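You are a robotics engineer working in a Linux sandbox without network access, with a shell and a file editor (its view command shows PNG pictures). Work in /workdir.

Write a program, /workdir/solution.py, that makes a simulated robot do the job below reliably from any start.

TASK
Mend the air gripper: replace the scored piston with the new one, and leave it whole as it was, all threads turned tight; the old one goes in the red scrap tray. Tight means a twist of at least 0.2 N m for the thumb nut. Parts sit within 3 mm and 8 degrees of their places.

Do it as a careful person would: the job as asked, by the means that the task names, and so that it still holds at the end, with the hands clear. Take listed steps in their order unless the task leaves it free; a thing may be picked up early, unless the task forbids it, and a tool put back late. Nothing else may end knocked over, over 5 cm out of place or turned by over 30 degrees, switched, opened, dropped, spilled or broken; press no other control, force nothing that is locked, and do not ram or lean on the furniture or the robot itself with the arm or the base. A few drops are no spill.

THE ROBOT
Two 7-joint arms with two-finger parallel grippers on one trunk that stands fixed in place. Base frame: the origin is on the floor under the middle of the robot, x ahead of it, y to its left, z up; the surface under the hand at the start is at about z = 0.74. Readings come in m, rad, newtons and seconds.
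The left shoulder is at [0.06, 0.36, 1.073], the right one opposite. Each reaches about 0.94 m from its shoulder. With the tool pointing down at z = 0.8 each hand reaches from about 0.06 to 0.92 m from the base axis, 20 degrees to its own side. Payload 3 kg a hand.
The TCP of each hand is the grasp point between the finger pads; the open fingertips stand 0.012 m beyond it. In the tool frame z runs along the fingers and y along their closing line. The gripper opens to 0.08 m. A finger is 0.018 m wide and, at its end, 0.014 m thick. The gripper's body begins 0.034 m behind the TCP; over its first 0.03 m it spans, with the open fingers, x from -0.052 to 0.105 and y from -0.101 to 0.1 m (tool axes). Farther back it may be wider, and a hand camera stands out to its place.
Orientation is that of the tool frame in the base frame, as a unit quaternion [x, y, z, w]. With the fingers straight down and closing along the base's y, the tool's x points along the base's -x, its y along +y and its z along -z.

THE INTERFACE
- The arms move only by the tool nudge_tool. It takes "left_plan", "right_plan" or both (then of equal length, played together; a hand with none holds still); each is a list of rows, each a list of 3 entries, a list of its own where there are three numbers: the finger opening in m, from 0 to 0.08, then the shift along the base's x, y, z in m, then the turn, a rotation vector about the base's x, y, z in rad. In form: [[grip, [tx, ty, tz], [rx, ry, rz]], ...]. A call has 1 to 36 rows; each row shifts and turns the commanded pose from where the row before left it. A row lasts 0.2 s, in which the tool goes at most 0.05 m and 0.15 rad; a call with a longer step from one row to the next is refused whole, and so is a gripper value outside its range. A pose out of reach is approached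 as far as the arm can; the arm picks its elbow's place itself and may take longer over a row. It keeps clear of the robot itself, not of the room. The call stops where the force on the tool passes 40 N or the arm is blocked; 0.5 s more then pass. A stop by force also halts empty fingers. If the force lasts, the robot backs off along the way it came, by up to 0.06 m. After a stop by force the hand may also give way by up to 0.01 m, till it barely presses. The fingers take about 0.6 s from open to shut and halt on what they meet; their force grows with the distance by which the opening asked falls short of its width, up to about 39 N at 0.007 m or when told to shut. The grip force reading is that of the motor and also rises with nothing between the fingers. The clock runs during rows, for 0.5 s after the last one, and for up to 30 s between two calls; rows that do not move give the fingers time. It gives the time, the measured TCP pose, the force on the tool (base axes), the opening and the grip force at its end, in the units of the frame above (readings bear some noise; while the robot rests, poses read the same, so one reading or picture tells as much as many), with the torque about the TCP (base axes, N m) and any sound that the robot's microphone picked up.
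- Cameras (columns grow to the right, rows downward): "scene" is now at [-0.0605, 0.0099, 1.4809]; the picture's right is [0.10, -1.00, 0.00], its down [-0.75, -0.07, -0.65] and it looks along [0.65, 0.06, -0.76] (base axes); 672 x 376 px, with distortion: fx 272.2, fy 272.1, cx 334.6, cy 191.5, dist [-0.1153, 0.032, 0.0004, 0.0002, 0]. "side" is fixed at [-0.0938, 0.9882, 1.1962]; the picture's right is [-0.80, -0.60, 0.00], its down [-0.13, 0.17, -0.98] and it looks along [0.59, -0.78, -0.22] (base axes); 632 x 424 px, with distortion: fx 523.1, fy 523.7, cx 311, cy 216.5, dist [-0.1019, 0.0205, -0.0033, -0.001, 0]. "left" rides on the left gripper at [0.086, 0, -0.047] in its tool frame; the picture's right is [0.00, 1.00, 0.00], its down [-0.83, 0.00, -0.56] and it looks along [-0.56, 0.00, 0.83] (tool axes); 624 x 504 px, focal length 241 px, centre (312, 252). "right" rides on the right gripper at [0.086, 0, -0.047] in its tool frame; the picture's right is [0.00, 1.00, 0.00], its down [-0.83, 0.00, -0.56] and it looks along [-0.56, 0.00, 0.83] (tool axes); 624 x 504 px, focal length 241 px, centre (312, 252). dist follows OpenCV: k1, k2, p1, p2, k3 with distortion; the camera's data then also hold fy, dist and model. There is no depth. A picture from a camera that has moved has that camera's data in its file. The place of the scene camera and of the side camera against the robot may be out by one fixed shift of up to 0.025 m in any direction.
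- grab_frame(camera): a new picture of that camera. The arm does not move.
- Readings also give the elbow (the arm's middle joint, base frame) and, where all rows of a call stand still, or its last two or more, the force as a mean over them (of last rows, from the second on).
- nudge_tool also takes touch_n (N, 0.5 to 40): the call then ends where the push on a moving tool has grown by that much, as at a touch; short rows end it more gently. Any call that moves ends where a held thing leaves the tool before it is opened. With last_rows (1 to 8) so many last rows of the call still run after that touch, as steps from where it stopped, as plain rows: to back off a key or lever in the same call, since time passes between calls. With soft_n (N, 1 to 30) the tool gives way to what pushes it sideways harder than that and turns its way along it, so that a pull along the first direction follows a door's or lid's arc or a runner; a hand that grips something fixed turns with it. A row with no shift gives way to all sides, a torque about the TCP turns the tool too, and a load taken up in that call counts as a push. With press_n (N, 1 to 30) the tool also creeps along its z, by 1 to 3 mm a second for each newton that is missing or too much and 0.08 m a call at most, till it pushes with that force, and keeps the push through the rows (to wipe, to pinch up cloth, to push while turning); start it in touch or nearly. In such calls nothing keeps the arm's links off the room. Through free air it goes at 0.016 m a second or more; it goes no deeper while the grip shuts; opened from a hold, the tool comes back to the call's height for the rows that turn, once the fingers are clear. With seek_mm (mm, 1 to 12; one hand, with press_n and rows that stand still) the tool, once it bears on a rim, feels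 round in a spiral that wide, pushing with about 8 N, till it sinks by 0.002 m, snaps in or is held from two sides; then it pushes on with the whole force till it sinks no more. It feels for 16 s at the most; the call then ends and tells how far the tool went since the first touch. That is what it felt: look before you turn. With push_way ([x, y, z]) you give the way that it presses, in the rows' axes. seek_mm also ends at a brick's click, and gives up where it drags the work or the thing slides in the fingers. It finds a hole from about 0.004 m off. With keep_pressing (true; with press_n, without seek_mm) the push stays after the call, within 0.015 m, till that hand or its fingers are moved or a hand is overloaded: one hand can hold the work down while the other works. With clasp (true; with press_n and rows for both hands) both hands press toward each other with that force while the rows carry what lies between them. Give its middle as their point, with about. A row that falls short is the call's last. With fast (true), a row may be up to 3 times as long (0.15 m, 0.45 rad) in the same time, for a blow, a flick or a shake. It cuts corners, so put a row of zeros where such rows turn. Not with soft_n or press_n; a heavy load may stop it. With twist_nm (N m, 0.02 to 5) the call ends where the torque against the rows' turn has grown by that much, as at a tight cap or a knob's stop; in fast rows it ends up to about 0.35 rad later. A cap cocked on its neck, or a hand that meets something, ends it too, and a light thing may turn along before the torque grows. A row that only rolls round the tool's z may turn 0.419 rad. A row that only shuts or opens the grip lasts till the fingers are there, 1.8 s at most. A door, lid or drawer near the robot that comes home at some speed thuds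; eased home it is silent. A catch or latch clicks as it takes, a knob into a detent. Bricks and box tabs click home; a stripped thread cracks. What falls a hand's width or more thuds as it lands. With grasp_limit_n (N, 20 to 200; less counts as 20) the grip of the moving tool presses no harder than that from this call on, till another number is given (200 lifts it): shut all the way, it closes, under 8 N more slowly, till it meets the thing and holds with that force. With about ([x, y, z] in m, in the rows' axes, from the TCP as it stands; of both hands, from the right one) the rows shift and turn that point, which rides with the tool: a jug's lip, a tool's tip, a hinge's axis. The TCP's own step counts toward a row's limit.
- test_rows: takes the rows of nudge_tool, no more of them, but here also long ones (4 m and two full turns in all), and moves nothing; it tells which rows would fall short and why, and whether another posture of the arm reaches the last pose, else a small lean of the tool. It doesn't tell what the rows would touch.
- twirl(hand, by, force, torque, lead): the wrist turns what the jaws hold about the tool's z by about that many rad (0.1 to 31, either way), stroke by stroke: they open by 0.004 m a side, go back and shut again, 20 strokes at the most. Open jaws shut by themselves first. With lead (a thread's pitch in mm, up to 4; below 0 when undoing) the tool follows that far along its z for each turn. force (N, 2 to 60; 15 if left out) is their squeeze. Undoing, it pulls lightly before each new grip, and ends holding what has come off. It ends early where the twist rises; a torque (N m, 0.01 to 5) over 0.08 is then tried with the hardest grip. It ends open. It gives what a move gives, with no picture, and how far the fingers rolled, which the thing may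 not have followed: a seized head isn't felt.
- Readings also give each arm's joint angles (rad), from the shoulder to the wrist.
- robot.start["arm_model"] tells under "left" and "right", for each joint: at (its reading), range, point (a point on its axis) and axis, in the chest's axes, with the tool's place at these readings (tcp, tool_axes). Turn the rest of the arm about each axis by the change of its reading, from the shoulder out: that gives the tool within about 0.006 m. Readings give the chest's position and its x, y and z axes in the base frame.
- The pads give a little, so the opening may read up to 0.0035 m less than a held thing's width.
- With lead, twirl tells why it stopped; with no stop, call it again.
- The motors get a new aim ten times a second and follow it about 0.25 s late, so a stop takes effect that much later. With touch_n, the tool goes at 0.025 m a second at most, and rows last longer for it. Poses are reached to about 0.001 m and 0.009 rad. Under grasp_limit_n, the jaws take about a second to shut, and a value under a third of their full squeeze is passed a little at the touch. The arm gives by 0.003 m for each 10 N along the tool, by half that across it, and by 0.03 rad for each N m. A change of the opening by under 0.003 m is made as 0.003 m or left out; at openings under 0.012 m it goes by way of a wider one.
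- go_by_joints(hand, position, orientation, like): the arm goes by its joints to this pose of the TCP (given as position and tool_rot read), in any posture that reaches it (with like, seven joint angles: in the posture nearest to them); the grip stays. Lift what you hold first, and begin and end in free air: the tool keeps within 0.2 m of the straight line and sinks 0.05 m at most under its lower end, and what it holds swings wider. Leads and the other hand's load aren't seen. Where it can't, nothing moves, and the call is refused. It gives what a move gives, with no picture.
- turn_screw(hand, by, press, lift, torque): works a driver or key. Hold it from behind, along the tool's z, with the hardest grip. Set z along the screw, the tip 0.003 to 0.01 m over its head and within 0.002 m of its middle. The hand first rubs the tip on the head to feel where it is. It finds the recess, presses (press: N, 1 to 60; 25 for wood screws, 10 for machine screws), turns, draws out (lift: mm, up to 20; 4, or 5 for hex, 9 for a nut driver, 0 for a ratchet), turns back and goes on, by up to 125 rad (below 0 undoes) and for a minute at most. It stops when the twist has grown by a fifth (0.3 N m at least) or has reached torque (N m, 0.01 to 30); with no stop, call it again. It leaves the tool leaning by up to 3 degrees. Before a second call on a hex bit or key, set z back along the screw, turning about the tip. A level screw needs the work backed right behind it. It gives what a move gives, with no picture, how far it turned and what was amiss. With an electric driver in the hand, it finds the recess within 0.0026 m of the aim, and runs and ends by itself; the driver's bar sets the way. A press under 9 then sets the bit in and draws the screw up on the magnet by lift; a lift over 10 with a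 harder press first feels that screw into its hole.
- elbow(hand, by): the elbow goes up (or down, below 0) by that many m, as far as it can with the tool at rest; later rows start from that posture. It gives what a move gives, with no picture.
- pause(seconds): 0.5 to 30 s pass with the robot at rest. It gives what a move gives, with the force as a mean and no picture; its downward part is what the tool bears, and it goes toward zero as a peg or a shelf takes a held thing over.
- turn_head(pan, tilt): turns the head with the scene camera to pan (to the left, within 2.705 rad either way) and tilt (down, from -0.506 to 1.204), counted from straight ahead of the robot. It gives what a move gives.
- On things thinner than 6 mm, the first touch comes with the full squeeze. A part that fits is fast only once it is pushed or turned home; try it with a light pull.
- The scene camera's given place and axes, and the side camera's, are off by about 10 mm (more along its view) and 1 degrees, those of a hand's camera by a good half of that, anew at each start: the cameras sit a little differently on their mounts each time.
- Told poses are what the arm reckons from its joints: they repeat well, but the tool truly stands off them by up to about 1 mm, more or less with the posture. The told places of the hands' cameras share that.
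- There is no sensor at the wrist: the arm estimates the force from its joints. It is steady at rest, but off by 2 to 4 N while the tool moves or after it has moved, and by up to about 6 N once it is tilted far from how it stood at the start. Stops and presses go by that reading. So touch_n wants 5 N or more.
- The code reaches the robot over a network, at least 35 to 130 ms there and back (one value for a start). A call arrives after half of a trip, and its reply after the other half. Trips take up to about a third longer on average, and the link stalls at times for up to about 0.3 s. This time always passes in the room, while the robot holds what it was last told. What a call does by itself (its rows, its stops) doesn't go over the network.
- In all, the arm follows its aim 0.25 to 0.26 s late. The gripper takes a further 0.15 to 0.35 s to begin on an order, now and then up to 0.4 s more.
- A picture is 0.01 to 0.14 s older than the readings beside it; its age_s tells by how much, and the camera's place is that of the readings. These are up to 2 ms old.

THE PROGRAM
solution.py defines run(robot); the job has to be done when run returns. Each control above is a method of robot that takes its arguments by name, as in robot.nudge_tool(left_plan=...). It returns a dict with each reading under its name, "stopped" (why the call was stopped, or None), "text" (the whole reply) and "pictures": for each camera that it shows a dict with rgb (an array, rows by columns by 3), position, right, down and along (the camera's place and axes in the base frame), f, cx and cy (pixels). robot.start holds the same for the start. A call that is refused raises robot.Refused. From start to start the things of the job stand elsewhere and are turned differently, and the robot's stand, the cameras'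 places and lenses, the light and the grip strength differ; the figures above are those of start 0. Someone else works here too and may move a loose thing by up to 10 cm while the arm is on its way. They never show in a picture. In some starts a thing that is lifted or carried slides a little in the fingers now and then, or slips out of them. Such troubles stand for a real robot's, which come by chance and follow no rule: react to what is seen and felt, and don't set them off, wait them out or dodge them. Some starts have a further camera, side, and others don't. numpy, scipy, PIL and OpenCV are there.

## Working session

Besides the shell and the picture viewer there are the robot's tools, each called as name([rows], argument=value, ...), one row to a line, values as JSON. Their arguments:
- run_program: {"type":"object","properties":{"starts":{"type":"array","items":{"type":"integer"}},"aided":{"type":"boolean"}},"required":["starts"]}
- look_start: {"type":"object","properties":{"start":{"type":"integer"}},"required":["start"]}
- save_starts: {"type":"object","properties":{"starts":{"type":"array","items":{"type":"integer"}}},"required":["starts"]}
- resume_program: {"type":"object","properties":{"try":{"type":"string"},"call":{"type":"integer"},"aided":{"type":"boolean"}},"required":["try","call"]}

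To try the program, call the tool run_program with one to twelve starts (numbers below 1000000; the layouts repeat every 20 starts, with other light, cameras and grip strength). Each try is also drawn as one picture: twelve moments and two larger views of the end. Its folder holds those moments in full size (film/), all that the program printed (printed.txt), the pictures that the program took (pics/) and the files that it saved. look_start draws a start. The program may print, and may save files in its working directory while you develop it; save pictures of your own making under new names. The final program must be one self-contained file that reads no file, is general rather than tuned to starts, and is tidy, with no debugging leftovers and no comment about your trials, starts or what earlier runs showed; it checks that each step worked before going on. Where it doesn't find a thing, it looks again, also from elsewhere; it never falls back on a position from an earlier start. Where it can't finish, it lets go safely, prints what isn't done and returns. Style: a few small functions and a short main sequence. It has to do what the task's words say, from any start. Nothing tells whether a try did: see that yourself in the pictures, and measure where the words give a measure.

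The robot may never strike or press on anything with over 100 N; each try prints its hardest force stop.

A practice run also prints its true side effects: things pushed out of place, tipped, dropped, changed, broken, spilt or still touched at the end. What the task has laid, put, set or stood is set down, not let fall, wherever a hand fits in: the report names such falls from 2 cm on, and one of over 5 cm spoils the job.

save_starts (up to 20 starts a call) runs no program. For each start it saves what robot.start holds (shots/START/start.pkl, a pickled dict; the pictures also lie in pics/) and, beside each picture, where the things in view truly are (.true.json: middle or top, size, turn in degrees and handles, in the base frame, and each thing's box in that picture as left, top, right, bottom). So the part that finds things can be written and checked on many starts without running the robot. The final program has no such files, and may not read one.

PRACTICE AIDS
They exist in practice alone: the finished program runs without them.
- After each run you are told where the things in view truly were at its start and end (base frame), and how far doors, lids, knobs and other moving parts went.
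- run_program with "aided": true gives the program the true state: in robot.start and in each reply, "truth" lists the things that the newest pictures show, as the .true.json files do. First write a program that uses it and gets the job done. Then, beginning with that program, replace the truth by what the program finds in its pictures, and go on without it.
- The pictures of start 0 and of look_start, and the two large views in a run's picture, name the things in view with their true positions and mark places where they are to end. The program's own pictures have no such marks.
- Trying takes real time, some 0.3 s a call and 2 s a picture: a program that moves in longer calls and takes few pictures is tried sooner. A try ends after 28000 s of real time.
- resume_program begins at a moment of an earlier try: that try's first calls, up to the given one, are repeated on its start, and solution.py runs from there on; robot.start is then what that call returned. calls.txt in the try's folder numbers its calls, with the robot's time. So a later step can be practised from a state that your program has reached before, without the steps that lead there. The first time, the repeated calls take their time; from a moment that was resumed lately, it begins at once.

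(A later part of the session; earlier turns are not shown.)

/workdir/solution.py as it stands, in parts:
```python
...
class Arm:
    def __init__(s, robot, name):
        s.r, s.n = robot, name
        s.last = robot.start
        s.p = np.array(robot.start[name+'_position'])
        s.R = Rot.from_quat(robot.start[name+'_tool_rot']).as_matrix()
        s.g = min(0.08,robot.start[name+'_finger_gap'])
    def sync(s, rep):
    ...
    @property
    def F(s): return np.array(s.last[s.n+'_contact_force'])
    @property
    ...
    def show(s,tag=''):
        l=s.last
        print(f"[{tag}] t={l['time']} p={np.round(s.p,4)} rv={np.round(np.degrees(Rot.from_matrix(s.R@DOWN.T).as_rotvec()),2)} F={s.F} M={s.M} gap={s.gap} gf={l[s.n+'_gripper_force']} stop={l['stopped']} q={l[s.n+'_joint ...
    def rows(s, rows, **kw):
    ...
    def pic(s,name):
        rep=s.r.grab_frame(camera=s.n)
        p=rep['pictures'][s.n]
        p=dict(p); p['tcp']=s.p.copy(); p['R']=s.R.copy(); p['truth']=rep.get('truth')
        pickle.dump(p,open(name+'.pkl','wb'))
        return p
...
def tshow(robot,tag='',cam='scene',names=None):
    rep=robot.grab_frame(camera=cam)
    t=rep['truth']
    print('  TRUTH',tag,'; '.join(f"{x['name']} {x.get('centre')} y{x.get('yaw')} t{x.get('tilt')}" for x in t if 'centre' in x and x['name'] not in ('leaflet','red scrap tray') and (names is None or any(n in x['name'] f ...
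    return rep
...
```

```bash
cd /workdir; cut -c1-150 runs/005_start19/printed.txt
```

```text
[go] t=2.5 p=[ 0.4501 -0.3989  1.0498] rv=[ 0.23 -0.11  0.  ] F=[-1.5  1.8  0.9] M=[-0.2  -0.07  0.2 ] gap=0.08 gf=0.0 stop=None q=[0.04, -0.459, -0.1
[go] t=7.0 p=[0.57   0.1208 0.9495] rv=[   0.3     0.15 -139.87] F=[ 1.9 -0.7 -0.4] M=[0.07 0.16 0.14] gap=0.0358 gf=0.0 stop=None q=[0.271, 0.201, 0.
[go] t=8.0 p=[0.57   0.12   0.8699] rv=[  -0.3    -0.3  -139.87] F=[0.1 0.7 0. ] M=[-0.09  0.02  0.01] gap=0.0358 gf=0.1 stop=None q=[0.272, 0.354, 0.
[go] t=8.8 p=[0.5698 0.12   0.8696] rv=[  -0.      0.15 -140.38] F=[-0.4  1.1  0.5] M=[-0.04 -0.03  0.06] gap=0.0358 gf=0.1 stop=None q=[0.278, 0.354,
[go] t=9.7 p=[0.5699 0.1199 0.8705] rv=[  -0.15    0.3  -139.87] F=[-1.6 -0.2  0.3] M=[-0.05 -0.14  0.1 ] gap=0.0358 gf=0.2 stop=None q=[0.279, 0.353,
[go] t=10.6 p=[0.5699 0.1202 0.87  ] rv=[   0.15   -0.45 -139.87] F=[-1.5 -0.8 -0.2] M=[ 0.27 -0.1   0.1 ] gap=0.0358 gf=0.1 stop=None q=[0.274, 0.351
[still] t=11.8 p=[0.57   0.1199 0.8703] rv=[   0.15   -0.45 -139.87] F=[-1.4 -1.1  0. ] M=[ 0.21 -0.14  0.08] gap=0.0358 gf=0.1 stop=None q=[0.276, 0.
[go] t=12.7 p=[0.5698 0.1195 0.8573] rv=[   0.15   -0.45 -139.87] F=[-0.3  0.3  0.4] M=[-0.02 -0.05  0.09] gap=0.0358 gf=0.0 stop=None q=[0.278, 0.38,
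[go] t=13.5 p=[0.57   0.1206 0.8582] rv=[  -0.15    0.45 -139.87] F=[ 0.7  0.6 -0.6] M=[ 0.    0.15 -0.03] gap=0.0358 gf=0.1 stop=None q=[0.281, 0.38,
[go] t=14.4 p=[0.571  0.1195 0.8583] rv=[  -0.15    0.45 -140.38] F=[ 0.1  0.4 -0.4] M=[0.01 0.11 0.09] gap=0.0358 gf=0.0 stop=None q=[0.279, 0.382, 0
[grip] t=15.7 p=[0.5703 0.1204 0.8582] rv=[   0.45    0.45 -140.38] F=[-0.7  3.1  0.4] M=[-0.03  0.25  0.06] gap=0.0246 gf=45.7 stop=None q=[0.283, 0.
[twist] t=16.9 p=[0.5704 0.1206 0.8582] rv=[   0.15   -0.   -138.53] F=[0.  0.  0.3] M=[0.16 0.   0.04] gap=0.0244 gf=46.0 stop=None q=[0.283, 0.379, 
[twist] t=18.1 p=[0.5702 0.1204 0.8582] rv=[   0.29    0.15 -136.93] F=[-0.3  2.2  0.7] M=[ 0.1   0.12 -0.02] gap=0.0244 gf=45.7 stop=None q=[0.288, 0
[twist] t=19.4 p=[0.5702 0.1204 0.8582] rv=[   0.29    0.15 -135.33] F=[ 1.5 -0.8 -1.9] M=[ 0.15  0.09 -0.15] gap=0.0244 gf=46.2 stop=None q=[0.291, 0
[twist] t=20.6 p=[0.5702 0.1204 0.8582] rv=[   0.15   -0.   -133.33] F=[-0.2  0.1 -0.6] M=[0.04 0.   0.02] gap=0.0244 gf=45.9 stop=None q=[0.297, 0.37
[go] t=23.7 p=[0.5694 0.1202 0.8583] rv=[  0.     0.   -39.88] F=[-2.5 -1.2  0.9] M=[0.21 0.04 0.06] gap=0.0244 gf=45.8 stop=None q=[0.585, 0.375, -0.
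[stroke0] t=28.6 p=[0.5696 0.12   0.8581] rv=[ -0.12   0.12 -39.99] F=[-4.1  2.3 -0.2] M=[-0.04  0.07  0.05] gap=0.0248 gf=46.3 stop=None q=[0.567, 0.
[   pull] t=29.4 p=[0.5696 0.12   0.8581] rv=[ -0.12   0.12 -40.24] F=[-2.2  0.2 -8.1] M=[-0.02  0.04  0.07] gap=0.0248 gf=45.5 stop=None q=[0.565, 0.
[stroke1] t=35.1 p=[0.5696 0.1199 0.8587] rv=[ -0.12   0.12 -39.88] F=[-4.5  0.1  0.8] M=[ 0.21 -0.03  0.04] gap=0.0248 gf=46.1 stop=None q=[0.552, 0.
[   pull] t=35.9 p=[0.5697 0.1199 0.8587] rv=[ -0.23   0.23 -39.99] F=[-3.3 -1.1 -7.3] M=[ 0.18 -0.06  0.03] gap=0.0248 gf=46.2 stop=None q=[0.55, 0.3
[stroke2] t=41.9 p=[0.5692 0.1204 0.8591] rv=[ -0.12  -0.12 -40.13] F=[-4.8  1.1  0.1] M=[ 0.26 -0.02  0.19] gap=0.0244 gf=45.4 stop=None q=[0.543, 0.
[stroke3] t=46.8 p=[0.5694 0.1202 0.8593] rv=[ -0.35  -0.12 -39.77] F=[-2.4  0.5 -0.9] M=[ 0.02  0.14 -0.01] gap=0.0248 gf=45.9 stop=None q=[0.529, 0.
[stroke4] t=51.9 p=[0.5695 0.1199 0.86  ] rv=[ -0.12  -0.12 -39.77] F=[-3.2  0.3 -1.7] M=[0.1  0.08 0.03] gap=0.0246 gf=46.5 stop=None q=[0.525, 0.37,
[stroke5] t=56.4 p=[0.5694 0.1201 0.8608] rv=[ -0.12   0.   -39.62] F=[-2.8  0.8 -0.1] M=[0.07 0.14 0.09] gap=0.0244 gf=46.0 stop=None q=[0.517, 0.368
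[stroke6] t=60.8 p=[0.5697 0.1198 0.8612] rv=[ -0.35   0.12 -40.13] F=[-1.8  0.6  0.8] M=[0.19 0.18 0.15] gap=0.0248 gf=45.8 stop=None q=[0.504, 0.368
[stroke7] t=65.3 p=[0.5694 0.1203 0.862 ] rv=[ -0.12   0.12 -39.77] F=[-1.8  2.  -0.5] M=[-0.06  0.17  0.13] gap=0.0246 gf=46.2 stop=None q=[0.504, 0.
[stroke8] t=69.5 p=[0.5695 0.1202 0.862 ] rv=[  0.     0.12 -39.88] F=[-4.   0.7  0.2] M=[0.09 0.04 0.09] gap=0.0244 gf=45.6 stop=None q=[0.501, 0.367
[stroke9] t=74.0 p=[0.5697 0.12   0.8627] rv=[ -0.35  -0.12 -40.24] F=[-3.5 -1.8  0.5] M=[0.09 0.   0.11] gap=0.0248 gf=46.6 stop=None q=[0.532, 0.365
[stroke10] t=78.8 p=[0.5692 0.1203 0.8631] rv=[  0.     0.12 -40.24] F=[-3.5  2.7  0.7] M=[-0.04  0.04  0.06] gap=0.0246 gf=46.3 stop=None q=[0.527, 0
[stroke11] t=83.5 p=[0.5691 0.1203 0.8634] rv=[  0.     0.23 -39.99] F=[-6.4  5.2  0.2] M=[-0.08  0.   -0.02] gap=0.0244 gf=46.3 stop=None q=[0.52, 0.
[stroke12] t=88.2 p=[0.5695 0.1202 0.8645] rv=[ -0.12   0.12 -39.77] F=[-3.7  3.4  0.7] M=[ 0.07 -0.01  0.01] gap=0.0248 gf=45.7 stop=None q=[0.511, 0
[stroke13] t=92.8 p=[0.5697 0.1201 0.865 ] rv=[  0.     0.23 -39.99] F=[-2.6  1.5 -0.5] M=[0.03 0.19 0.08] gap=0.0244 gf=46.5 stop=None q=[0.511, 0.36
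[stroke14] t=97.4 p=[0.5694 0.1201 0.8651] rv=[  0.     0.12 -39.73] F=[-2.9 -0.2 -0.6] M=[0.25 0.11 0.1 ] gap=0.0244 gf=46.1 stop=None q=[0.51, 0.36,
[stroke15] t=102.0 p=[0.5691 0.1203 0.8656] rv=[ -0.12   0.12 -39.99] F=[-3.7  3.   0.9] M=[ 0.09 -0.09  0.01] gap=0.0248 gf=45.8 stop=None q=[0.504, 
[stroke16] t=106.9 p=[0.5694 0.12   0.8664] rv=[ -0.12   0.12 -39.77] F=[-1.7  0.5  1.2] M=[0.12 0.13 0.  ] gap=0.0244 gf=45.8 stop=None q=[0.504, 0.3
[stroke17] t=111.0 p=[0.5693 0.1201 0.8664] rv=[  0.     0.23 -40.13] F=[-3.1 -0.4  0. ] M=[ 0.13 -0.05  0.14] gap=0.0244 gf=45.7 stop=None q=[0.504, 
[stroke18] t=115.6 p=[0.5694 0.1204 0.8674] rv=[  0.     0.12 -39.73] F=[-2.7  0.9  0.6] M=[0.15 0.02 0.05] gap=0.0248 gf=46.4 stop=None q=[0.51, 0.35
[   pull] t=116.4 p=[0.5694 0.1203 0.8674] rv=[  0.     0.12 -39.88] F=[-2.   0.  -7.2] M=[0.04 0.05 0.08] gap=0.0248 gf=45.7 stop=None q=[0.51, 0.354
[stroke19] t=122.0 p=[0.5694 0.1202 0.8679] rv=[ -0.12   0.12 -39.99] F=[-3.9  3.2  2.7] M=[0.1  0.   0.15] gap=0.0244 gf=46.4 stop=None q=[0.503, 0.3
[   pull] t=122.8 p=[0.5694 0.1202 0.8679] rv=[ -0.23   0.23 -39.88] F=[-3.2  0.6 -5.5] M=[-0.02  0.01  0.12] gap=0.0244 gf=46.0 stop=None q=[0.503, 0
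[stroke20] t=128.5 p=[0.57   0.1198 0.8682] rv=[ -0.12   0.35 -39.88] F=[-3.3  3.7 -0.4] M=[-0.06  0.09 -0.02] gap=0.0244 gf=45.6 stop=None q=[0.508, 
[   pull] t=129.4 p=[0.5709 0.1197 0.8712] rv=[ -0.12   0.12 -40.13] F=[ 0.2  0.  -0.2] M=[-0.04  0.05  0.11] gap=0.0244 gf=46.3 stop=None q=[0.506, 0
  TRUTH  thumb nut [0.571, 0.119, 0.86] y-52.0 t0; thumb nut [0.57, -0.02, 0.848] y-90.0 t0
[go] t=130.3 p=[0.5705 0.1201 0.901 ] rv=[ -0.12   0.12 -40.13] F=[ 0.9  1.2 -0.5] M=[-0.09  0.12  0.09] gap=0.0244 gf=45.9 stop=None q=[0.506, 0.288,
  TRUTH  thumb nut [0.571, 0.12, 0.889] y-52.0 t0; thumb nut [0.57, -0.02, 0.848] y-90.0 t0
```

```bash
cd /workdir; cat > lib1.py <<'E'
import numpy as np, cv2, pickle, time
from scipy.spatial.transform import Rotation as Rot
Z=[0,0,0]
DOWN = np.diag([-1.0, 1.0, -1.0])
def rotv(v): return Rot.from_rotvec(v).as_matrix()
def yawed(deg,lean=0): return rotv([np.radians(lean),0,0])@rotv([0,0,np.radians(deg)]) @ DOWN
CAM_P=np.array([0.086,0,-0.047])
class Arm:
    def __init__(s, robot, name):
        s.r, s.n = robot, name
        s.sync(robot.start); s.cp=s.p.copy(); s.cR=s.R.copy()
        s.g = 0.0 if robot.start[name+'_gripper_force']>10 else min(0.08,robot.start[name+'_finger_gap'])
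    def sync(s, rep):
        s.last=rep
        s.p = np.array(rep[s.n+'_position']); s.R = Rot.from_quat(rep[s.n+'_tool_rot']).as_matrix()
    @property
    def F(s): return np.array(s.last[s.n+'_contact_force'])
    @property
    def M(s): return np.array(s.last[s.n+'_moment'])
    @property
    def gap(s): return s.last[s.n+'_finger_gap']
    def show(s,tag=''):
        l=s.last
        f=lambda v,n=1:'['+' '.join(f'{x:.{n}f}' for x in v)+']'
        print(f"[{tag}] t={l['time']} p={f(s.p*1000)} e={f((s.p-s.cp)*1000)} rv={f(np.degrees(Rot.from_matrix(s.R@DOWN.T).as_rotvec()))} F={f(s.F)} M={f(s.M,2)} gap={s.gap*1000:.1f} gf={l[s.n+'_gripper_force']} {short(l)}")
    def rows(s, rows, **kw):
        rep = s.r.nudge_tool(**{s.n+'_plan': rows}, **kw)
        s.sync(rep)
        for g,t,w in rows:
            s.cp=s.cp+t; s.cR=rotv(w)@s.cR; s.g=g
        if rep['stopped'] or 'press_n' in kw or 'soft_n' in kw: s.cp=s.p.copy(); s.cR=s.R.copy()
        return rep
    def path(s,*pts,g=None,step=0.045,tag='go',**kw):
        if g is not None: s.g=g
        rows=[]; p0,R0=s.cp,s.cR
        for p,R in pts:
            p=p0 if p is None else np.array(p,float); R=R0 if R is None else R
            d=p-p0; w=Rot.from_matrix(R@R0.T).as_rotvec()
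            n = int(max(1,np.ceil(np.linalg.norm(d)/step), np.ceil(np.linalg.norm(w)/0.145)))
            rows+=[[s.g,list(d/n),list(w/n)]]*n; p0,R0=p,R
        for k in range(0,len(rows),36):
            rep=s.rows(rows[k:k+36],**kw)
            if rep['stopped']: break
        s.show(tag); return rep
    def go(s,p=None,R=None,**kw): return s.path((p,R),**kw)
    def grip(s,g,**kw):
        rep=s.rows([[g,Z,Z]],**kw); s.show('grip'); return rep
    def pic(s,name):
        rep=s.r.grab_frame(camera=s.n)
        p=dict(rep['pictures'][s.n]); p['tcp']=s.p.copy(); p['R']=s.R.copy(); p['truth']=rep.get('truth'); p['gap']=s.gap
        pickle.dump(p,open(name+'.pkl','wb'))
        if p['truth']: print('  TRUTH',name,'; '.join(f"{x['name'].split()[0 if 'p' in x['name'].split()[1][0] else 1]} {[round(v*1000) for v in x['centre']]} y{x.get('yaw'):.0f} t{x.get('tilt')}" for x in p['truth'] if 'centre' in x and x['name'] not in ('leaflet','red scrap tray') and changed(x)))
        return p
_seen=set()
def changed(x):
    k=(x['name'],tuple(x['centre']),x['yaw'],x['tilt'])
    if k in _seen: return False
    _seen.add(k); return True
def truth(rep,name):
    return [x for x in rep['truth'] if x['name']==name]
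def short(rep):
    keep=[l for l in rep['text'].split('\n') if not l.startswith(('left','right','chest','head','time','stops so'))]
    return ' | '.join(keep)[:400]
def aim(along,up=(0,0,1)):
    a=np.array(along,float); a/=np.linalg.norm(a)
    d=np.array(up,float); d-=a*(d@a); d/=np.linalg.norm(d)
    r=np.cross(d,a)
    ta=np.array([-0.5612,0,0.8277]); td=np.array([-0.8277,0,-0.5612]); tr=np.array([0,1.0,0])
    return np.column_stack([r,d,a])@np.column_stack([tr,td,ta]).T
E
cat lib1.py > solution.py; cat >> solution.py <<'E'
def unscrew(L,xy):
    a=0.41; dz=0.00125*a/2/np.pi; op=0.033; e=[0,0,1e-3]; e2=[0,0,-1e-3]
    L.path(([*xy,0.93],yawed(-90-58.7)),([*xy,0.858],None),g=0.036)
    L.grip(0.0)
    L.rows([[0,[0,0,dz],[0,0,a]]]*5); L.show('first')
    stroke=[[op,Z,e]]+[[op,Z,[0,0,-a]]]*5+[[0,Z,e2]]+[[0,[0,0,dz],[0,0,a]]]*5
    for k in range(5):
        L.rows(stroke*3); L.show('3 strokes')
        if k in (0,4): L.pic(f'n{k}')
    for k in range(12):
        L.rows(stroke+[[0,[0,0,0.003],Z]]); L.show('stroke+pull')
        if L.cp[2]-L.p[2]<0.0013: break
        stroke=[[0,[0,0,-0.003],Z]]*(k==0)+stroke
    L.go(L.cp+[0,0,0.04]); L.pic('nutheld')
def run(robot):
    t0=time.time()
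    L=Arm(robot,'left'); Rr=Arm(robot,'right')
    Rr.go([0.45,-0.4,1.05])
    G=np.array(truth(robot.start,'cover plate')[0]['centre'])[:2]
    for s in (1,-1):
        unscrew(L,G+[0,0.07*s])
        P=G+[-0.2,-0.1+0.04*s]
        L.path((L.cp*[1,1,0]+[0,0,0.92],None),([*P,0.90],yawed(-90)),([*P,0.775],None))
        L.go([*P,0.75],touch_n=5)
        L.grip(0.04); L.pic(f'nutdown{s}')
        L.go([*P,0.93])
    print('wall',time.time()-t0)
E
```

```text
(no output)
```

run_program(starts=[19,2,4], aided=true)

```text
start 19: the program ran to its end; ended at 132 s after 40 calls; force stops 0; side effects: none; picture: runs/006_start19/film.png
truly, at the start (base frame, m): new piston middle [0.633, 0.198, 0.77], turned 156.0 degrees; guide plate middle [0.57, 0.05, 0.813], turned -90.0 degrees; brass wedge middle [0.57, 0.05, 0.82], turned -90.0 degrees; gripper jaw middle [0.57, 0.019, 0.847], turned -90.0 degrees; gripper jaw middle [0.57, 0.08, 0.847], turned 90.0 degrees; cover plate middle [0.57, 0.05, 0.834], turned -90.0 degrees; thumb nut middle [0.57, 0.12, 0.848], turned -90.0 degrees; thumb nut middle [0.57, -0.02, 0.848], turned -90.0 degrees; scrap top [0.56, -0.29, 0.744], turned -90.0 degrees; leaflet middle [0.868, -0.028, 0.873], turned -89.0 degrees; red scrap tray middle [0.56, -0.29, 0.757], turned -90.0 degrees
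truly, at the end (base frame, m): new piston middle [0.633, 0.198, 0.77], turned 156.0 degrees; guide plate middle [0.57, 0.05, 0.813], turned -90.0 degrees; gripper jaw middle [0.57, 0.019, 0.847], turned -90.0 degrees; gripper jaw middle [0.57, 0.08, 0.847], turned 90.0 degrees; cover plate middle [0.57, 0.05, 0.834], turned -90.0 degrees; thumb nut middle [0.37, -0.01, 0.75], turned -45.0 degrees; thumb nut middle [0.57, -0.02, 0.855], turned 13.0 degrees; scrap top [0.56, -0.29, 0.744], turned -90.0 degrees; red scrap tray middle [0.56, -0.29, 0.757], turned -90.0 degrees
F=[2.1 -0.9 1.5] M=[0.19 0.23 0.15] gap=40.2 gf=0.0 
  TRUTH nutdown1 nut [370, -10, 750] y-45 t0
[go] t=72.2 p=[369.8 -9.7 930.0] e=[-0.2 0.3 -0.0] rv=[-0.1 0.1 -90.0] F=[1.4 0.2 -1.2] M=[-0.03 0.16 0.05] gap=40.2 gf=0.1 
[go] t=74.8 p=[569.7 -20.0 858.8] e=[-0.3 0.0 0.8] rv=[0.3 -0.5 -149.1] F=[0.9 0.3 0.6] M=[0.02 0.09 0.06] gap=36.2 gf=0.1 
[grip] t=76.0 p=[569.7 -20.2 858.5] e=[-0.3 -0.2 0.5] rv=[0.3 -0.6 -149.1] F=[0.5 -1.2 0.1] M=[-0.06 -0.06 0.16] gap=24.8 gf=46.0 
[first] t=77.8 p=[569.8 -20.1 859.0] e=[-0.2 -0.1 0.6] rv=[0.1 0.0 -31.2] F=[0.7 -4.4 -0.1] M=[0.05 0.01 0.07] gap=24.8 gf=45.5 
[3 strokes] t=86.8 p=[569.5 -19.9 859.4] e=[-0.5 0.1 -0.2] rv=[0.0 -0.2 -31.4] F=[0.1 -0.2 -0.4] M=[-0.01 0.05 0.17] gap=24.8 gf=46.0 
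  TRUTH n0 nut [570, -20, 850] y-7 t0; scored [570, 50, 794] y-90 t0
[3 strokes] t=95.6 p=[569.6 -20.0 862.7] e=[-0.4 0.0 1.8] rv=[0.2 -0.2 -31.7] F=[0.2 0.2 2.4] M=[0.01 0.11 0.03] gap=24.8 gf=46.3 
[3 strokes] t=103.4 p=[569.4 -19.8 863.3] e=[-0.6 0.2 1.2] rv=[0.1 -0.1 -31.2] F=[-1.7 -0.8 -1.2] M=[0.05 0.17 0.13] gap=24.4 gf=46.2 
[3 strokes] t=111.2 p=[569.8 -20.0 864.5] e=[-0.2 0.0 1.2] rv=[0.0 -0.2 -31.4] F=[2.2 -4.6 -0.2] M=[0.12 0.23 -0.02] gap=24.8 gf=45.9 
[3 strokes] t=119.1 p=[569.4 -20.0 866.3] e=[-0.6 0.0 1.8] rv=[0.1 0.1 -31.2] F=[-3.1 -0.4 -0.1] M=[0.13 0.08 0.15] gap=24.2 gf=46.5 
  TRUTH n4 nut [570, -20, 855] y-107 t0
[stroke+pull] t=122.5 p=[569.1 -19.6 866.9] e=[-0.9 0.4 -1.0] rv=[0.2 0.2 -31.6] F=[-1.6 -0.3 -5.7] M=[-0.11 0.20 0.06] gap=24.4 gf=46.0 
[go] t=123.6 p=[570.5 -19.3 910.2] e=[0.0 0.0 0.0] rv=[0.1 0.1 -31.7] F=[0.6 -0.5 0.2] M=[0.04 0.00 0.07] gap=0.0 gf=33.2 stopped in row 1 (left hand): the held thing left the tool; the commanded pose is now the measured one
  TRUTH nutheld nut [570, -20, 855] y13 t0
[go] t=126.8 p=[369.4 -89.7 774.7] e=[-0.6 0.3 -0.3] rv=[0.1 -0.1 -90.2] F=[-0.1 0.0 -0.4] M=[0.00 -0.07 0.14] gap=0.0 gf=33.6 
[go] t=128.7 p=[369.9 -89.3 752.0] e=[0.0 0.0 0.0] rv=[0.1 -0.1 -90.0] F=[0.7 1.0 0.9] M=[-0.02 0.13 0.04] gap=0.0 gf=33.1 stopped in row 1 (left hand): the force on the tool changed by as much as was asked; the commanded pose now lies on the row's line, as far along as the tool got
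[grip] t=130.0 p=[369.9 -89.3 752.1] e=[0.0 0.0 0.1] rv=[0.1 -0.1 -90.0] F=[1.4 0.2 0.5] M=[-0.01 0.15 0.09] gap=40.0 gf=0.1 
  TRUTH nutdown-1 
[go] t=131.6 p=[369.4 -91.1 929.4] e=[-0.6 -1.1 -0.6] rv=[0.1 -0.3 -90.0] F=[1.1 -1.4 0.1] M=[0.20 0.27 0.07] gap=40.0 gf=0.0 
wall 295.26535987854004

start 2: the program ran to its end; ended at 124 s after 37 calls; force stops 3, the hardest at 40 N; side effects: none; picture: runs/006_start2/film.png
truly, at the start (base frame, m): new piston middle [0.527, 0.127, 0.77], turned -173.0 degrees; guide plate middle [0.67, 0.15, 0.813], turned -90.0 degrees; brass wedge middle [0.67, 0.15, 0.82], turned -90.0 degrees; gripper jaw middle [0.67, 0.119, 0.847], turned -90.0 degrees; gripper jaw middle [0.67, 0.18, 0.847], turned 90.0 degrees; cover plate middle [0.67, 0.15, 0.834], turned -90.0 degrees; thumb nut middle [0.67, 0.22, 0.848], turned -90.0 degrees; thumb nut middle [0.67, 0.08, 0.848], turned -90.0 degrees; scrap top [0.66, -0.19, 0.744], turned -90.0 degrees; red scrap tray middle [0.66, -0.19, 0.757], turned -90.0 degrees
truly, at the end (base frame, m): new piston middle [0.525, 0.123, 0.77], turned -174.0 degrees; guide plate middle [0.67, 0.15, 0.813], turned -90.0 degrees; brass wedge middle [0.67, 0.15, 0.82], turned -90.0 degrees; gripper jaw middle [0.67, 0.119, 0.847], turned -90.0 degrees; gripper jaw middle [0.67, 0.18, 0.847], turned 90.0 degrees; cover plate middle [0.67, 0.15, 0.834], turned -90.0 degrees; thumb nut middle [0.67, 0.22, 0.855], turned 14.0 degrees; thumb nut middle [0.67, 0.08, 0.855], turned -19.0 degrees; scored piston middle [0.67, 0.15, 0.794], turned -90.0 degrees; scrap top [0.66, -0.19, 0.744], turned -90.0 degrees; red scrap tray middle [0.66, -0.19, 0.757], turned -90.0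 degrees
o] t=71.4 p=[670.8 80.0 858.7] e=[0.8 -0.0 0.7] rv=[-0.0 0.2 -148.6] F=[1.7 0.1 0.8] M=[0.10 0.30 0.28] gap=36.0 gf=0.1 
[grip] t=72.6 p=[670.3 79.8 858.2] e=[0.3 -0.2 0.2] rv=[-0.0 -0.3 -148.6] F=[2.7 -0.7 0.4] M=[0.13 0.22 0.22] gap=24.9 gf=48.9 
[first] t=74.2 p=[670.3 79.6 858.5] e=[0.3 -0.4 0.1] rv=[0.0 -0.5 -31.0] F=[0.8 -2.1 -1.6] M=[-0.12 0.27 0.12] gap=24.9 gf=49.0 
[3 strokes] t=82.0 p=[670.2 79.5 860.0] e=[0.2 -0.5 0.4] rv=[0.0 -0.2 -31.0] F=[1.3 -2.4 0.3] M=[-0.11 0.23 0.07] gap=24.4 gf=49.3 
  TRUTH n0 nut [670, 80, 850] y12 t0; scored [670, 150, 794] y-90 t0
[3 strokes] t=90.8 p=[670.1 79.8 861.2] e=[0.1 -0.2 0.3] rv=[-0.1 -0.3 -30.9] F=[-0.8 -3.6 0.1] M=[0.16 0.02 0.21] gap=24.4 gf=48.8 
[3 strokes] t=99.0 p=[670.0 79.6 862.5] e=[0.0 -0.4 0.4] rv=[-0.1 -0.1 -30.9] F=[-0.9 1.2 0.7] M=[-0.05 -0.18 0.30] gap=24.4 gf=49.0 
[3 strokes] t=106.8 p=[670.2 79.8 863.8] e=[0.2 -0.2 0.5] rv=[0.0 -0.3 -31.4] F=[0.2 -0.2 1.0] M=[0.09 0.12 0.24] gap=24.8 gf=49.1 
[3 strokes] t=114.6 p=[669.6 80.0 865.2] e=[-0.4 -0.0 0.7] rv=[0.0 0.0 -30.9] F=[-5.1 -2.6 -1.5] M=[0.14 -0.05 0.10] gap=24.4 gf=48.9 
  TRUTH n4 nut [670, 80, 855] y-137 t0
[stroke+pull] t=118.3 p=[669.9 79.9 866.7] e=[-0.1 -0.1 -1.2] rv=[-0.1 -0.3 -31.0] F=[1.5 -2.9 -4.8] M=[-0.04 0.09 0.12] gap=24.1 gf=48.9 
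[go] t=119.3 p=[668.8 80.4 870.5] e=[0.0 0.0 0.0] rv=[0.0 0.2 -31.0] F=[1.9 -2.0 -5.2] M=[-0.04 -0.06 0.05] gap=24.1 gf=48.8 stopped in row 1 (left hand): the force on the tool passed its limit at 40 N (the readings are from after the stop); the commanded pose is now the measured one
  TRUTH nutheld nut [670, 80, 855] y-16 t0
[go] t=120.5 p=[666.0 81.5 880.0] e=[0.0 0.0 0.0] rv=[0.5 0.7 -30.9] F=[-2.0 0.1 0.9] M=[0.17 -0.16 0.08] gap=0.0 gf=34.5 stopped in row 3 (left hand): the force on the tool passed its limit at 40 N (the readings are from after the stop); the commanded pose is now the measured one
[go] t=121.5 p=[665.7 81.4 878.2] e=[0.0 0.0 0.0] rv=[0.5 0.8 -30.9] F=[0.5 0.9 -1.1] M=[0.15 0.04 0.06] gap=0.0 gf=34.7 stopped in row 1 (left hand): the force on the tool changed by as much as was asked; the commanded pose now lies on the row's line, as far along as the tool got
[grip] t=122.7 p=[665.6 81.5 878.2] e=[-0.1 0.1 0.0] rv=[0.5 0.8 -30.9] F=[0.3 1.3 -1.3] M=[0.11 -0.03 0.07] gap=40.0 gf=0.1 
  TRUTH nutdown-1 nut [670, 80, 855] y-19 t0
[go] t=124.4 p=[470.2 10.5 929.8] e=[0.2 0.5 -0.2] rv=[0.6 0.6 -30.9] F=[1.4 3.0 0.8] M=[-0.05 0.14 0.09] gap=40.0 gf=0.1 
wall 280.9942967891693

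start 4: the program ran to its end; ended at 125 s after 37 calls; force stops 3, the hardest at 40 N; side effects: none; picture: runs/006_start4/film.png
truly, at the start (base frame, m): new piston middle [0.571, 0.425, 0.77], turned 139.0 degrees; guide plate middle [0.67, 0.15, 0.813], turned -90.0 degrees; brass wedge middle [0.67, 0.15, 0.82], turned -90.0 degrees; gripper jaw middle [0.67, 0.119, 0.847], turned -90.0 degrees; gripper jaw middle [0.67, 0.18, 0.847], turned 90.0 degrees; cover plate middle [0.67, 0.15, 0.834], turned -90.0 degrees; thumb nut middle [0.67, 0.22, 0.848], turned -90.0 degrees; thumb nut middle [0.67, 0.08, 0.848], turned -90.0 degrees; scrap top [0.66, -0.19, 0.744], turned -90.0 degrees
truly, at the end (base frame, m): new piston middle [0.571, 0.425, 0.77], turned 139.0 degrees; guide plate middle [0.67, 0.15, 0.813], turned -90.0 degrees; gripper jaw middle [0.67, 0.119, 0.847], turned -90.0 degrees; gripper jaw middle [0.67, 0.18, 0.847], turned 90.0 degrees; cover plate middle [0.67, 0.15, 0.834], turned -90.0 degrees; thumb nut middle [0.67, 0.22, 0.855], turned 123.0 degrees; thumb nut middle [0.67, 0.08, 0.855], turned 74.0 degrees; scrap top [0.66, -0.19, 0.744], turned -90.0 degrees; red scrap tray middle [0.66, -0.19, 0.757], turned -90.0 degrees
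0.45 0.05] gap=40.3 gf=0.2 
[go] t=61.9 p=[668.9 79.7 859.3] e=[-1.1 -0.3 1.3] rv=[-0.2 0.3 -148.7] F=[1.3 0.2 1.8] M=[-0.07 0.21 -0.05] gap=36.2 gf=0.0 
[grip] t=62.8 p=[669.2 79.3 858.4] e=[-0.8 -0.7 0.4] rv=[0.2 0.2 -148.8] F=[2.6 -0.6 2.7] M=[-0.13 0.14 -0.05] gap=25.0 gf=44.4 
[first] t=64.3 p=[670.5 79.3 858.8] e=[0.5 -0.7 0.4] rv=[-0.1 -0.1 -31.4] F=[6.5 -3.9 2.6] M=[0.10 -0.18 0.04] gap=25.0 gf=43.8 
[3 strokes] t=72.5 p=[670.7 79.2 861.1] e=[0.7 -0.8 1.5] rv=[0.0 -0.2 -31.5] F=[6.7 -2.8 2.9] M=[-0.13 -0.12 0.09] gap=24.2 gf=44.2 
  TRUTH n0 nut [670, 220, 855] y123 t0; nut [670, 80, 850] y13 t0; scored [670, 150, 794] y-90 t0
[3 strokes] t=80.7 p=[671.9 78.6 862.5] e=[1.9 -1.4 1.6] rv=[-0.1 -0.2 -31.1] F=[10.7 -7.1 3.1] M=[0.16 -0.01 0.07] gap=24.7 gf=43.9 
[3 strokes] t=88.9 p=[671.0 79.0 864.8] e=[1.0 -1.0 2.7] rv=[-0.1 -0.1 -31.3] F=[8.7 -1.3 3.6] M=[-0.13 -0.04 0.10] gap=24.2 gf=43.5 
[3 strokes] t=97.0 p=[670.6 79.0 865.3] e=[0.6 -1.0 2.0] rv=[0.0 -0.2 -31.5] F=[6.6 -2.0 2.6] M=[-0.02 -0.19 0.00] gap=24.7 gf=44.0 
[3 strokes] t=105.2 p=[670.5 79.4 866.7] e=[0.5 -0.6 2.2] rv=[-0.1 -0.2 -31.3] F=[6.1 -5.0 1.2] M=[0.15 -0.08 0.02] gap=24.2 gf=44.1 
  TRUTH n4 nut [670, 80, 855] y-49 t0
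[stroke+pull] t=108.9 p=[671.1 79.0 867.6] e=[1.1 -1.0 -0.3] rv=[-0.2 -0.1 -31.4] F=[9.3 -4.1 -5.6] M=[-0.06 0.01 0.08] gap=24.2 gf=44.0 
[go] t=109.8 p=[669.1 80.1 872.1] e=[0.0 0.0 0.0] rv=[0.2 0.2 -31.2] F=[3.1 -0.9 -3.5] M=[0.00 -0.06 0.02] gap=24.0 gf=44.2 stopped in row 1 (left hand): the force on the tool passed its limit at 40 N (the readings are from after the stop); the commanded pose is now the measured one
  TRUTH nutheld nut [670, 80, 855] y75 t0
[go] t=111.0 p=[655.6 76.4 920.0] e=[0.0 0.0 0.0] rv=[0.3 0.3 -34.7] F=[1.3 -0.1 2.5] M=[0.02 0.13 0.05] gap=0.0 gf=31.6 stopped in row 3 (left hand): the held thing left the tool; the commanded pose is now the measured one
[go] t=122.3 p=[472.3 10.7 752.2] e=[0.0 0.0 0.0] rv=[0.3 0.2 -34.6] F=[0.9 -0.2 3.7] M=[0.06 0.28 0.08] gap=0.0 gf=31.5 stopped in row 6 (left hand): the force on the tool changed by as much as was asked; the commanded pose now lies on the row's line, as far along as the tool got
[grip] t=123.6 p=[472.3 10.7 752.3] e=[0.0 0.0 0.1] rv=[0.3 0.2 -34.6] F=[1.4 0.3 2.8] M=[-0.05 0.21 0.06] gap=40.1 gf=0.2 
  TRUTH nutdown-1 nut [670, 80, 855] y74 t0
[go] t=125.0 p=[469.6 9.8 930.5] e=[-0.4 -0.2 0.5] rv=[0.3 0.1 -34.6] F=[2.1 0.6 2.3] M=[-0.17 0.34 0.10] gap=40.1 gf=0.1 
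wall 273.1164004802704
```

```bash
cd /workdir; ls runs; cut -c1-190 runs/006_start19/printed.txt
```

```text
002_start19
003_start19
004_start19
005_start19
006_start19
006_start2
006_start4
[go] t=2.3 p=[449.7 -398.9 1050.1] e=[-0.3 1.1 0.1] rv=[0.2 -0.2 0.0] F=[-1.8 1.4 -1.1] M=[-0.09 -0.16 0.10] gap=80.0 gf=0.0 
[go] t=7.0 p=[570.0 119.8 858.6] e=[0.0 -0.2 0.6] rv=[-0.0 -0.2 -148.5] F=[1.2 -2.0 0.9] M=[0.20 0.12 0.08] gap=35.8 gf=0.0 
[grip] t=8.2 p=[570.0 120.1 857.7] e=[0.0 0.1 -0.3] rv=[-0.0 -0.2 -148.5] F=[0.3 -3.2 -0.1] M=[0.20 -0.07 0.18] gap=25.0 gf=45.8 
[first] t=9.9 p=[569.5 120.2 858.1] e=[-0.5 0.2 -0.3] rv=[0.1 0.0 -30.9] F=[0.0 -1.1 0.4] M=[0.15 0.04 0.05] gap=25.0 gf=45.8 
[3 strokes] t=17.7 p=[569.4 120.1 859.6] e=[-0.6 0.1 -0.0] rv=[0.0 0.2 -30.9] F=[-3.2 0.0 -0.4] M=[-0.02 0.00 0.04] gap=24.4 gf=46.6 
  TRUTH n0 new [633, 198, 770] y156 t0; guide [570, 50, 813] y-90 t0; wedge [570, 50, 820] y-90 t0; jaw [570, 19, 847] y-90 t0; jaw [570, 80, 847] y90 t0; cover [570, 50, 834] y-90 t0; nut [
[3 strokes] t=25.9 p=[569.5 120.0 860.9] e=[-0.5 -0.0 0.0] rv=[0.0 0.1 -31.0] F=[0.1 -0.4 -1.5] M=[0.04 -0.02 0.02] gap=24.6 gf=45.6 
[3 strokes] t=33.8 p=[569.8 119.9 862.3] e=[-0.2 -0.1 0.2] rv=[-0.2 0.0 -30.9] F=[1.4 -4.7 0.1] M=[0.10 0.14 0.11] gap=24.8 gf=45.7 
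[3 strokes] t=41.6 p=[569.5 120.2 864.5] e=[-0.5 0.2 1.2] rv=[0.0 0.0 -30.7] F=[1.0 -3.0 -0.4] M=[0.14 0.15 0.17] gap=24.6 gf=45.9 
[3 strokes] t=49.5 p=[569.3 120.2 865.8] e=[-0.7 0.2 1.3] rv=[0.1 0.3 -30.6] F=[-3.6 -1.3 1.2] M=[0.16 0.05 0.06] gap=24.8 gf=45.9 
  TRUTH n4 nut [570, 120, 855] y-59 t0
[stroke+pull] t=53.3 p=[569.1 120.3 865.5] e=[-0.9 0.3 -2.4] rv=[0.0 0.1 -31.2] F=[-3.5 -1.2 -8.2] M=[0.10 -0.04 0.08] gap=24.4 gf=46.8 
[stroke+pull] t=56.8 p=[569.4 120.0 866.7] e=[-0.6 -0.0 -1.6] rv=[0.1 0.0 -30.9] F=[2.1 -3.2 -7.3] M=[0.03 0.00 0.04] gap=24.6 gf=46.1 
[stroke+pull] t=60.2 p=[569.0 120.4 867.1] e=[-1.0 0.4 -1.6] rv=[0.1 0.1 -31.0] F=[-1.3 -1.1 -5.9] M=[0.08 0.17 0.16] gap=24.4 gf=45.9 
[stroke+pull] t=63.7 p=[569.9 120.6 870.1] e=[-0.1 0.6 0.9] rv=[-0.1 0.1 -30.9] F=[1.2 -0.5 -0.6] M=[0.01 0.22 -0.01] gap=24.4 gf=46.0 
[go] t=64.5 p=[569.8 120.4 910.7] e=[-0.2 0.4 1.5] rv=[-0.1 0.1 -31.0] F=[0.5 -1.1 -0.9] M=[0.21 0.13 0.01] gap=24.4 gf=46.0 
  TRUTH nutheld nut [570, 120, 899] y14 t0
[go] t=67.7 p=[370.2 -10.3 776.5] e=[0.2 -0.3 1.5] rv=[-0.1 0.1 -89.6] F=[0.9 -0.4 -0.5] M=[0.07 0.17 0.09] gap=24.4 gf=46.3 
[go] t=69.3 p=[369.9 -10.1 761.8] e=[0.0 0.0 0.0] rv=[-0.1 0.1 -89.5] F=[1.4 0.1 1.8] M=[0.09 0.20 0.15] gap=24.4 gf=45.9 stopped in row 1 (left hand): the force on the tool changed by as mu
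[grip] t=70.5 p=[369.9 -10.0 761.8] e=[0.0 0.1 0.0] rv=[-0.1 0.1 -90.0] F=[2.1 -0.9 1.5] M=[0.19 0.23 0.15] gap=40.2 gf=0.0 
  TRUTH nutdown1 nut [370, -10, 750] y-45 t0
[go] t=72.2 p=[369.8 -9.7 930.0] e=[-0.2 0.3 -0.0] rv=[-0.1 0.1 -90.0] F=[1.4 0.2 -1.2] M=[-0.03 0.16 0.05] gap=40.2 gf=0.1 
[go] t=74.8 p=[569.7 -20.0 858.8] e=[-0.3 0.0 0.8] rv=[0.3 -0.5 -149.1] F=[0.9 0.3 0.6] M=[0.02 0.09 0.06] gap=36.2 gf=0.1 
[grip] t=76.0 p=[569.7 -20.2 858.5] e=[-0.3 -0.2 0.5] rv=[0.3 -0.6 -149.1] F=[0.5 -1.2 0.1] M=[-0.06 -0.06 0.16] gap=24.8 gf=46.0 
[first] t=77.8 p=[569.8 -20.1 859.0] e=[-0.2 -0.1 0.6] rv=[0.1 0.0 -31.2] F=[0.7 -4.4 -0.1] M=[0.05 0.01 0.07] gap=24.8 gf=45.5 
[3 strokes] t=86.8 p=[569.5 -19.9 859.4] e=[-0.5 0.1 -0.2] rv=[0.0 -0.2 -31.4] F=[0.1 -0.2 -0.4] M=[-0.01 0.05 0.17] gap=24.8 gf=46.0 
  TRUTH n0 nut [570, -20, 850] y-7 t0; scored [570, 50, 794] y-90 t0
[3 strokes] t=95.6 p=[569.6 -20.0 862.7] e=[-0.4 0.0 1.8] rv=[0.2 -0.2 -31.7] F=[0.2 0.2 2.4] M=[0.01 0.11 0.03] gap=24.8 gf=46.3 
[3 strokes] t=103.4 p=[569.4 -19.8 863.3] e=[-0.6 0.2 1.2] rv=[0.1 -0.1 -31.2] F=[-1.7 -0.8 -1.2] M=[0.05 0.17 0.13] gap=24.4 gf=46.2 
[3 strokes] t=111.2 p=[569.8 -20.0 864.5] e=[-0.2 0.0 1.2] rv=[0.0 -0.2 -31.4] F=[2.2 -4.6 -0.2] M=[0.12 0.23 -0.02] gap=24.8 gf=45.9 
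[3 strokes] t=119.1 p=[569.4 -20.0 866.3] e=[-0.6 0.0 1.8] rv=[0.1 0.1 -31.2] F=[-3.1 -0.4 -0.1] M=[0.13 0.08 0.15] gap=24.2 gf=46.5 
  TRUTH n4 nut [570, -20, 855] y-107 t0
[stroke+pull] t=122.5 p=[569.1 -19.6 866.9] e=[-0.9 0.4 -1.0] rv=[0.2 0.2 -31.6] F=[-1.6 -0.3 -5.7] M=[-0.11 0.20 0.06] gap=24.4 gf=46.0 
[go] t=123.6 p=[570.5 -19.3 910.2] e=[0.0 0.0 0.0] rv=[0.1 0.1 -31.7] F=[0.6 -0.5 0.2] M=[0.04 0.00 0.07] gap=0.0 gf=33.2 stopped in row 1 (left hand): the held thing left the tool; the comm
  TRUTH nutheld nut [570, -20, 855] y13 t0
[go] t=126.8 p=[369.4 -89.7 774.7] e=[-0.6 0.3 -0.3] rv=[0.1 -0.1 -90.2] F=[-0.1 0.0 -0.4] M=[0.00 -0.07 0.14] gap=0.0 gf=33.6 
[go] t=128.7 p=[369.9 -89.3 752.0] e=[0.0 0.0 0.0] rv=[0.1 -0.1 -90.0] F=[0.7 1.0 0.9] M=[-0.02 0.13 0.04] gap=0.0 gf=33.1 stopped in row 1 (left hand): the force on the tool changed by as m
[grip] t=130.0 p=[369.9 -89.3 752.1] e=[0.0 0.0 0.1] rv=[0.1 -0.1 -90.0] F=[1.4 0.2 0.5] M=[-0.01 0.15 0.09] gap=40.0 gf=0.1 
  TRUTH nutdown-1 
[go] t=131.6 p=[369.4 -91.1 929.4] e=[-0.6 -1.1 -0.6] rv=[0.1 -0.3 -90.0] F=[1.1 -1.4 0.1] M=[0.20 0.27 0.07] gap=40.0 gf=0.0 
wall 295.26535987854004
```

```bash
cd /workdir; sed -i 's/^Z=\[0,0,0\]/Z=[0,0,0]\nimport os,builtins\ndef print(*a):\n    with open("log.txt","a") as f: builtins.print(*a,file=f)/' lib1.py
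cat >> lib1.py <<'E'
def unscrew(L,xy):
    a=0.41; dz=0.00135*a/2/np.pi; op=0.033; e=[0,0,1e-3]; e2=[0,0,-1e-3]
    L.path(([*xy,0.93],yawed(-90-58.7)),([*xy,0.858],None),g=0.036)
    L.grip(0.0)
    L.rows([[0,[0,0,dz],[0,0,a]]]*5); L.show('first')
    stroke=[[op,Z,e]]+[[op,Z,[0,0,-a]]]*5+[[0,Z,e2]]+[[0,[0,0,dz],[0,0,a]]]*5
    for k in range(6):
        L.rows(stroke*3); L.show('3 strokes')
    for k in range(12):
        z=L.p[2]
        L.rows([[0,[0,0,z+0.004-L.cp[2]],Z]]); L.show('pull')
        if L.p[2]-z>0.0025 and L.F[2]>-3: break
        L.rows([[0,[0,0,z-L.cp[2]],Z]]+stroke)
    L.go(L.cp+[0,0,0.04]); L.pic('nutheld')
def park(L,P,z,R=None,tag='',op=0.04,hi=0.93):
    """z: expected TCP height when the part stands"""
    L.path((L.cp*[1,1,0]+[0,0,hi],None),([*P,hi-0.02],R),([*P,z+0.01],None))
    L.go([*P,z-0.006],touch_n=5,step=0.004,tag='down')
    pose=(L.p.copy(),L.cR.copy())
    L.grip(op); L.pic('down_'+tag)
    L.go([*P,hi-0.02])
    return pose
E
cat lib1.py > solution.py; cat >> solution.py <<'E'
def run(robot):
    t0=time.time(); print(os.getcwd())
    L=Arm(robot,'left'); Rr=Arm(robot,'right')
    Rr.go([0.45,-0.4,1.05])
    G=np.array(truth(robot.start,'cover plate')[0]['centre'])[:2]
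    for s in (1,-1):
        unscrew(L,G+[0,0.07*s])
        park(L,G+[-0.16,-0.13+0.03*s],0.761,yawed(-90),f'nut{s}')
    L.go([*(G+[0,0.0]),0.93],yawed(-90),g=0.075); L.pic('nonuts')
    print('MARK nuts off')
    if abs(G[1]-0.05)<0.01:
        q=G+[0,0.064]; R=yawed(-90); z=0.8428
        L.path(([*q,0.92],R),([*q,z],R))
    else:
        q=G+[0,-0.035]; R=yawed(-90,30); z=0.838
        L.path(([*q,0.93],R),([*q,z],R))
    L.grip(0); L.pic('cover0')
    L.go([*q,z+0.012],step=0.006,touch_n=15); L.pic('cover1')
    L.go([*q,z+0.07],step=0.015); L.pic('cover2')
    park(L,q+[-0.26,0.0],z-0.09,None,'cover',0.075)
    L.go([*(G+[0,0.0]),0.93],yawed(-90),g=0.045); L.pic('nocover')
    print('MARK cover off')
    for s in (1,-1):
        q=G+[0,0.025*s]
        L.path(([*q,0.92],None),([*q,0.868],None),g=0.045)
        L.grip(0); L.pic(f'jaw0{s}')
        L.go([*q,0.93],step=0.015); L.pic(f'jaw1{s}')
        park(L,G+[-0.16,0.12+0.035*s],0.868-0.068,None,f'jaw{s}',0.045,0.97)
    L.go([*(G+[0,0.0]),0.88],yawed(-90),g=0.075); L.pic('nojaws')
    L.go([*(G+[-0.02,0.0]),0.88],yawed(0),g=0.075); L.pic('nojaws2')
    print('wall',time.time()-t0)
E
```

```text
(no output)
```

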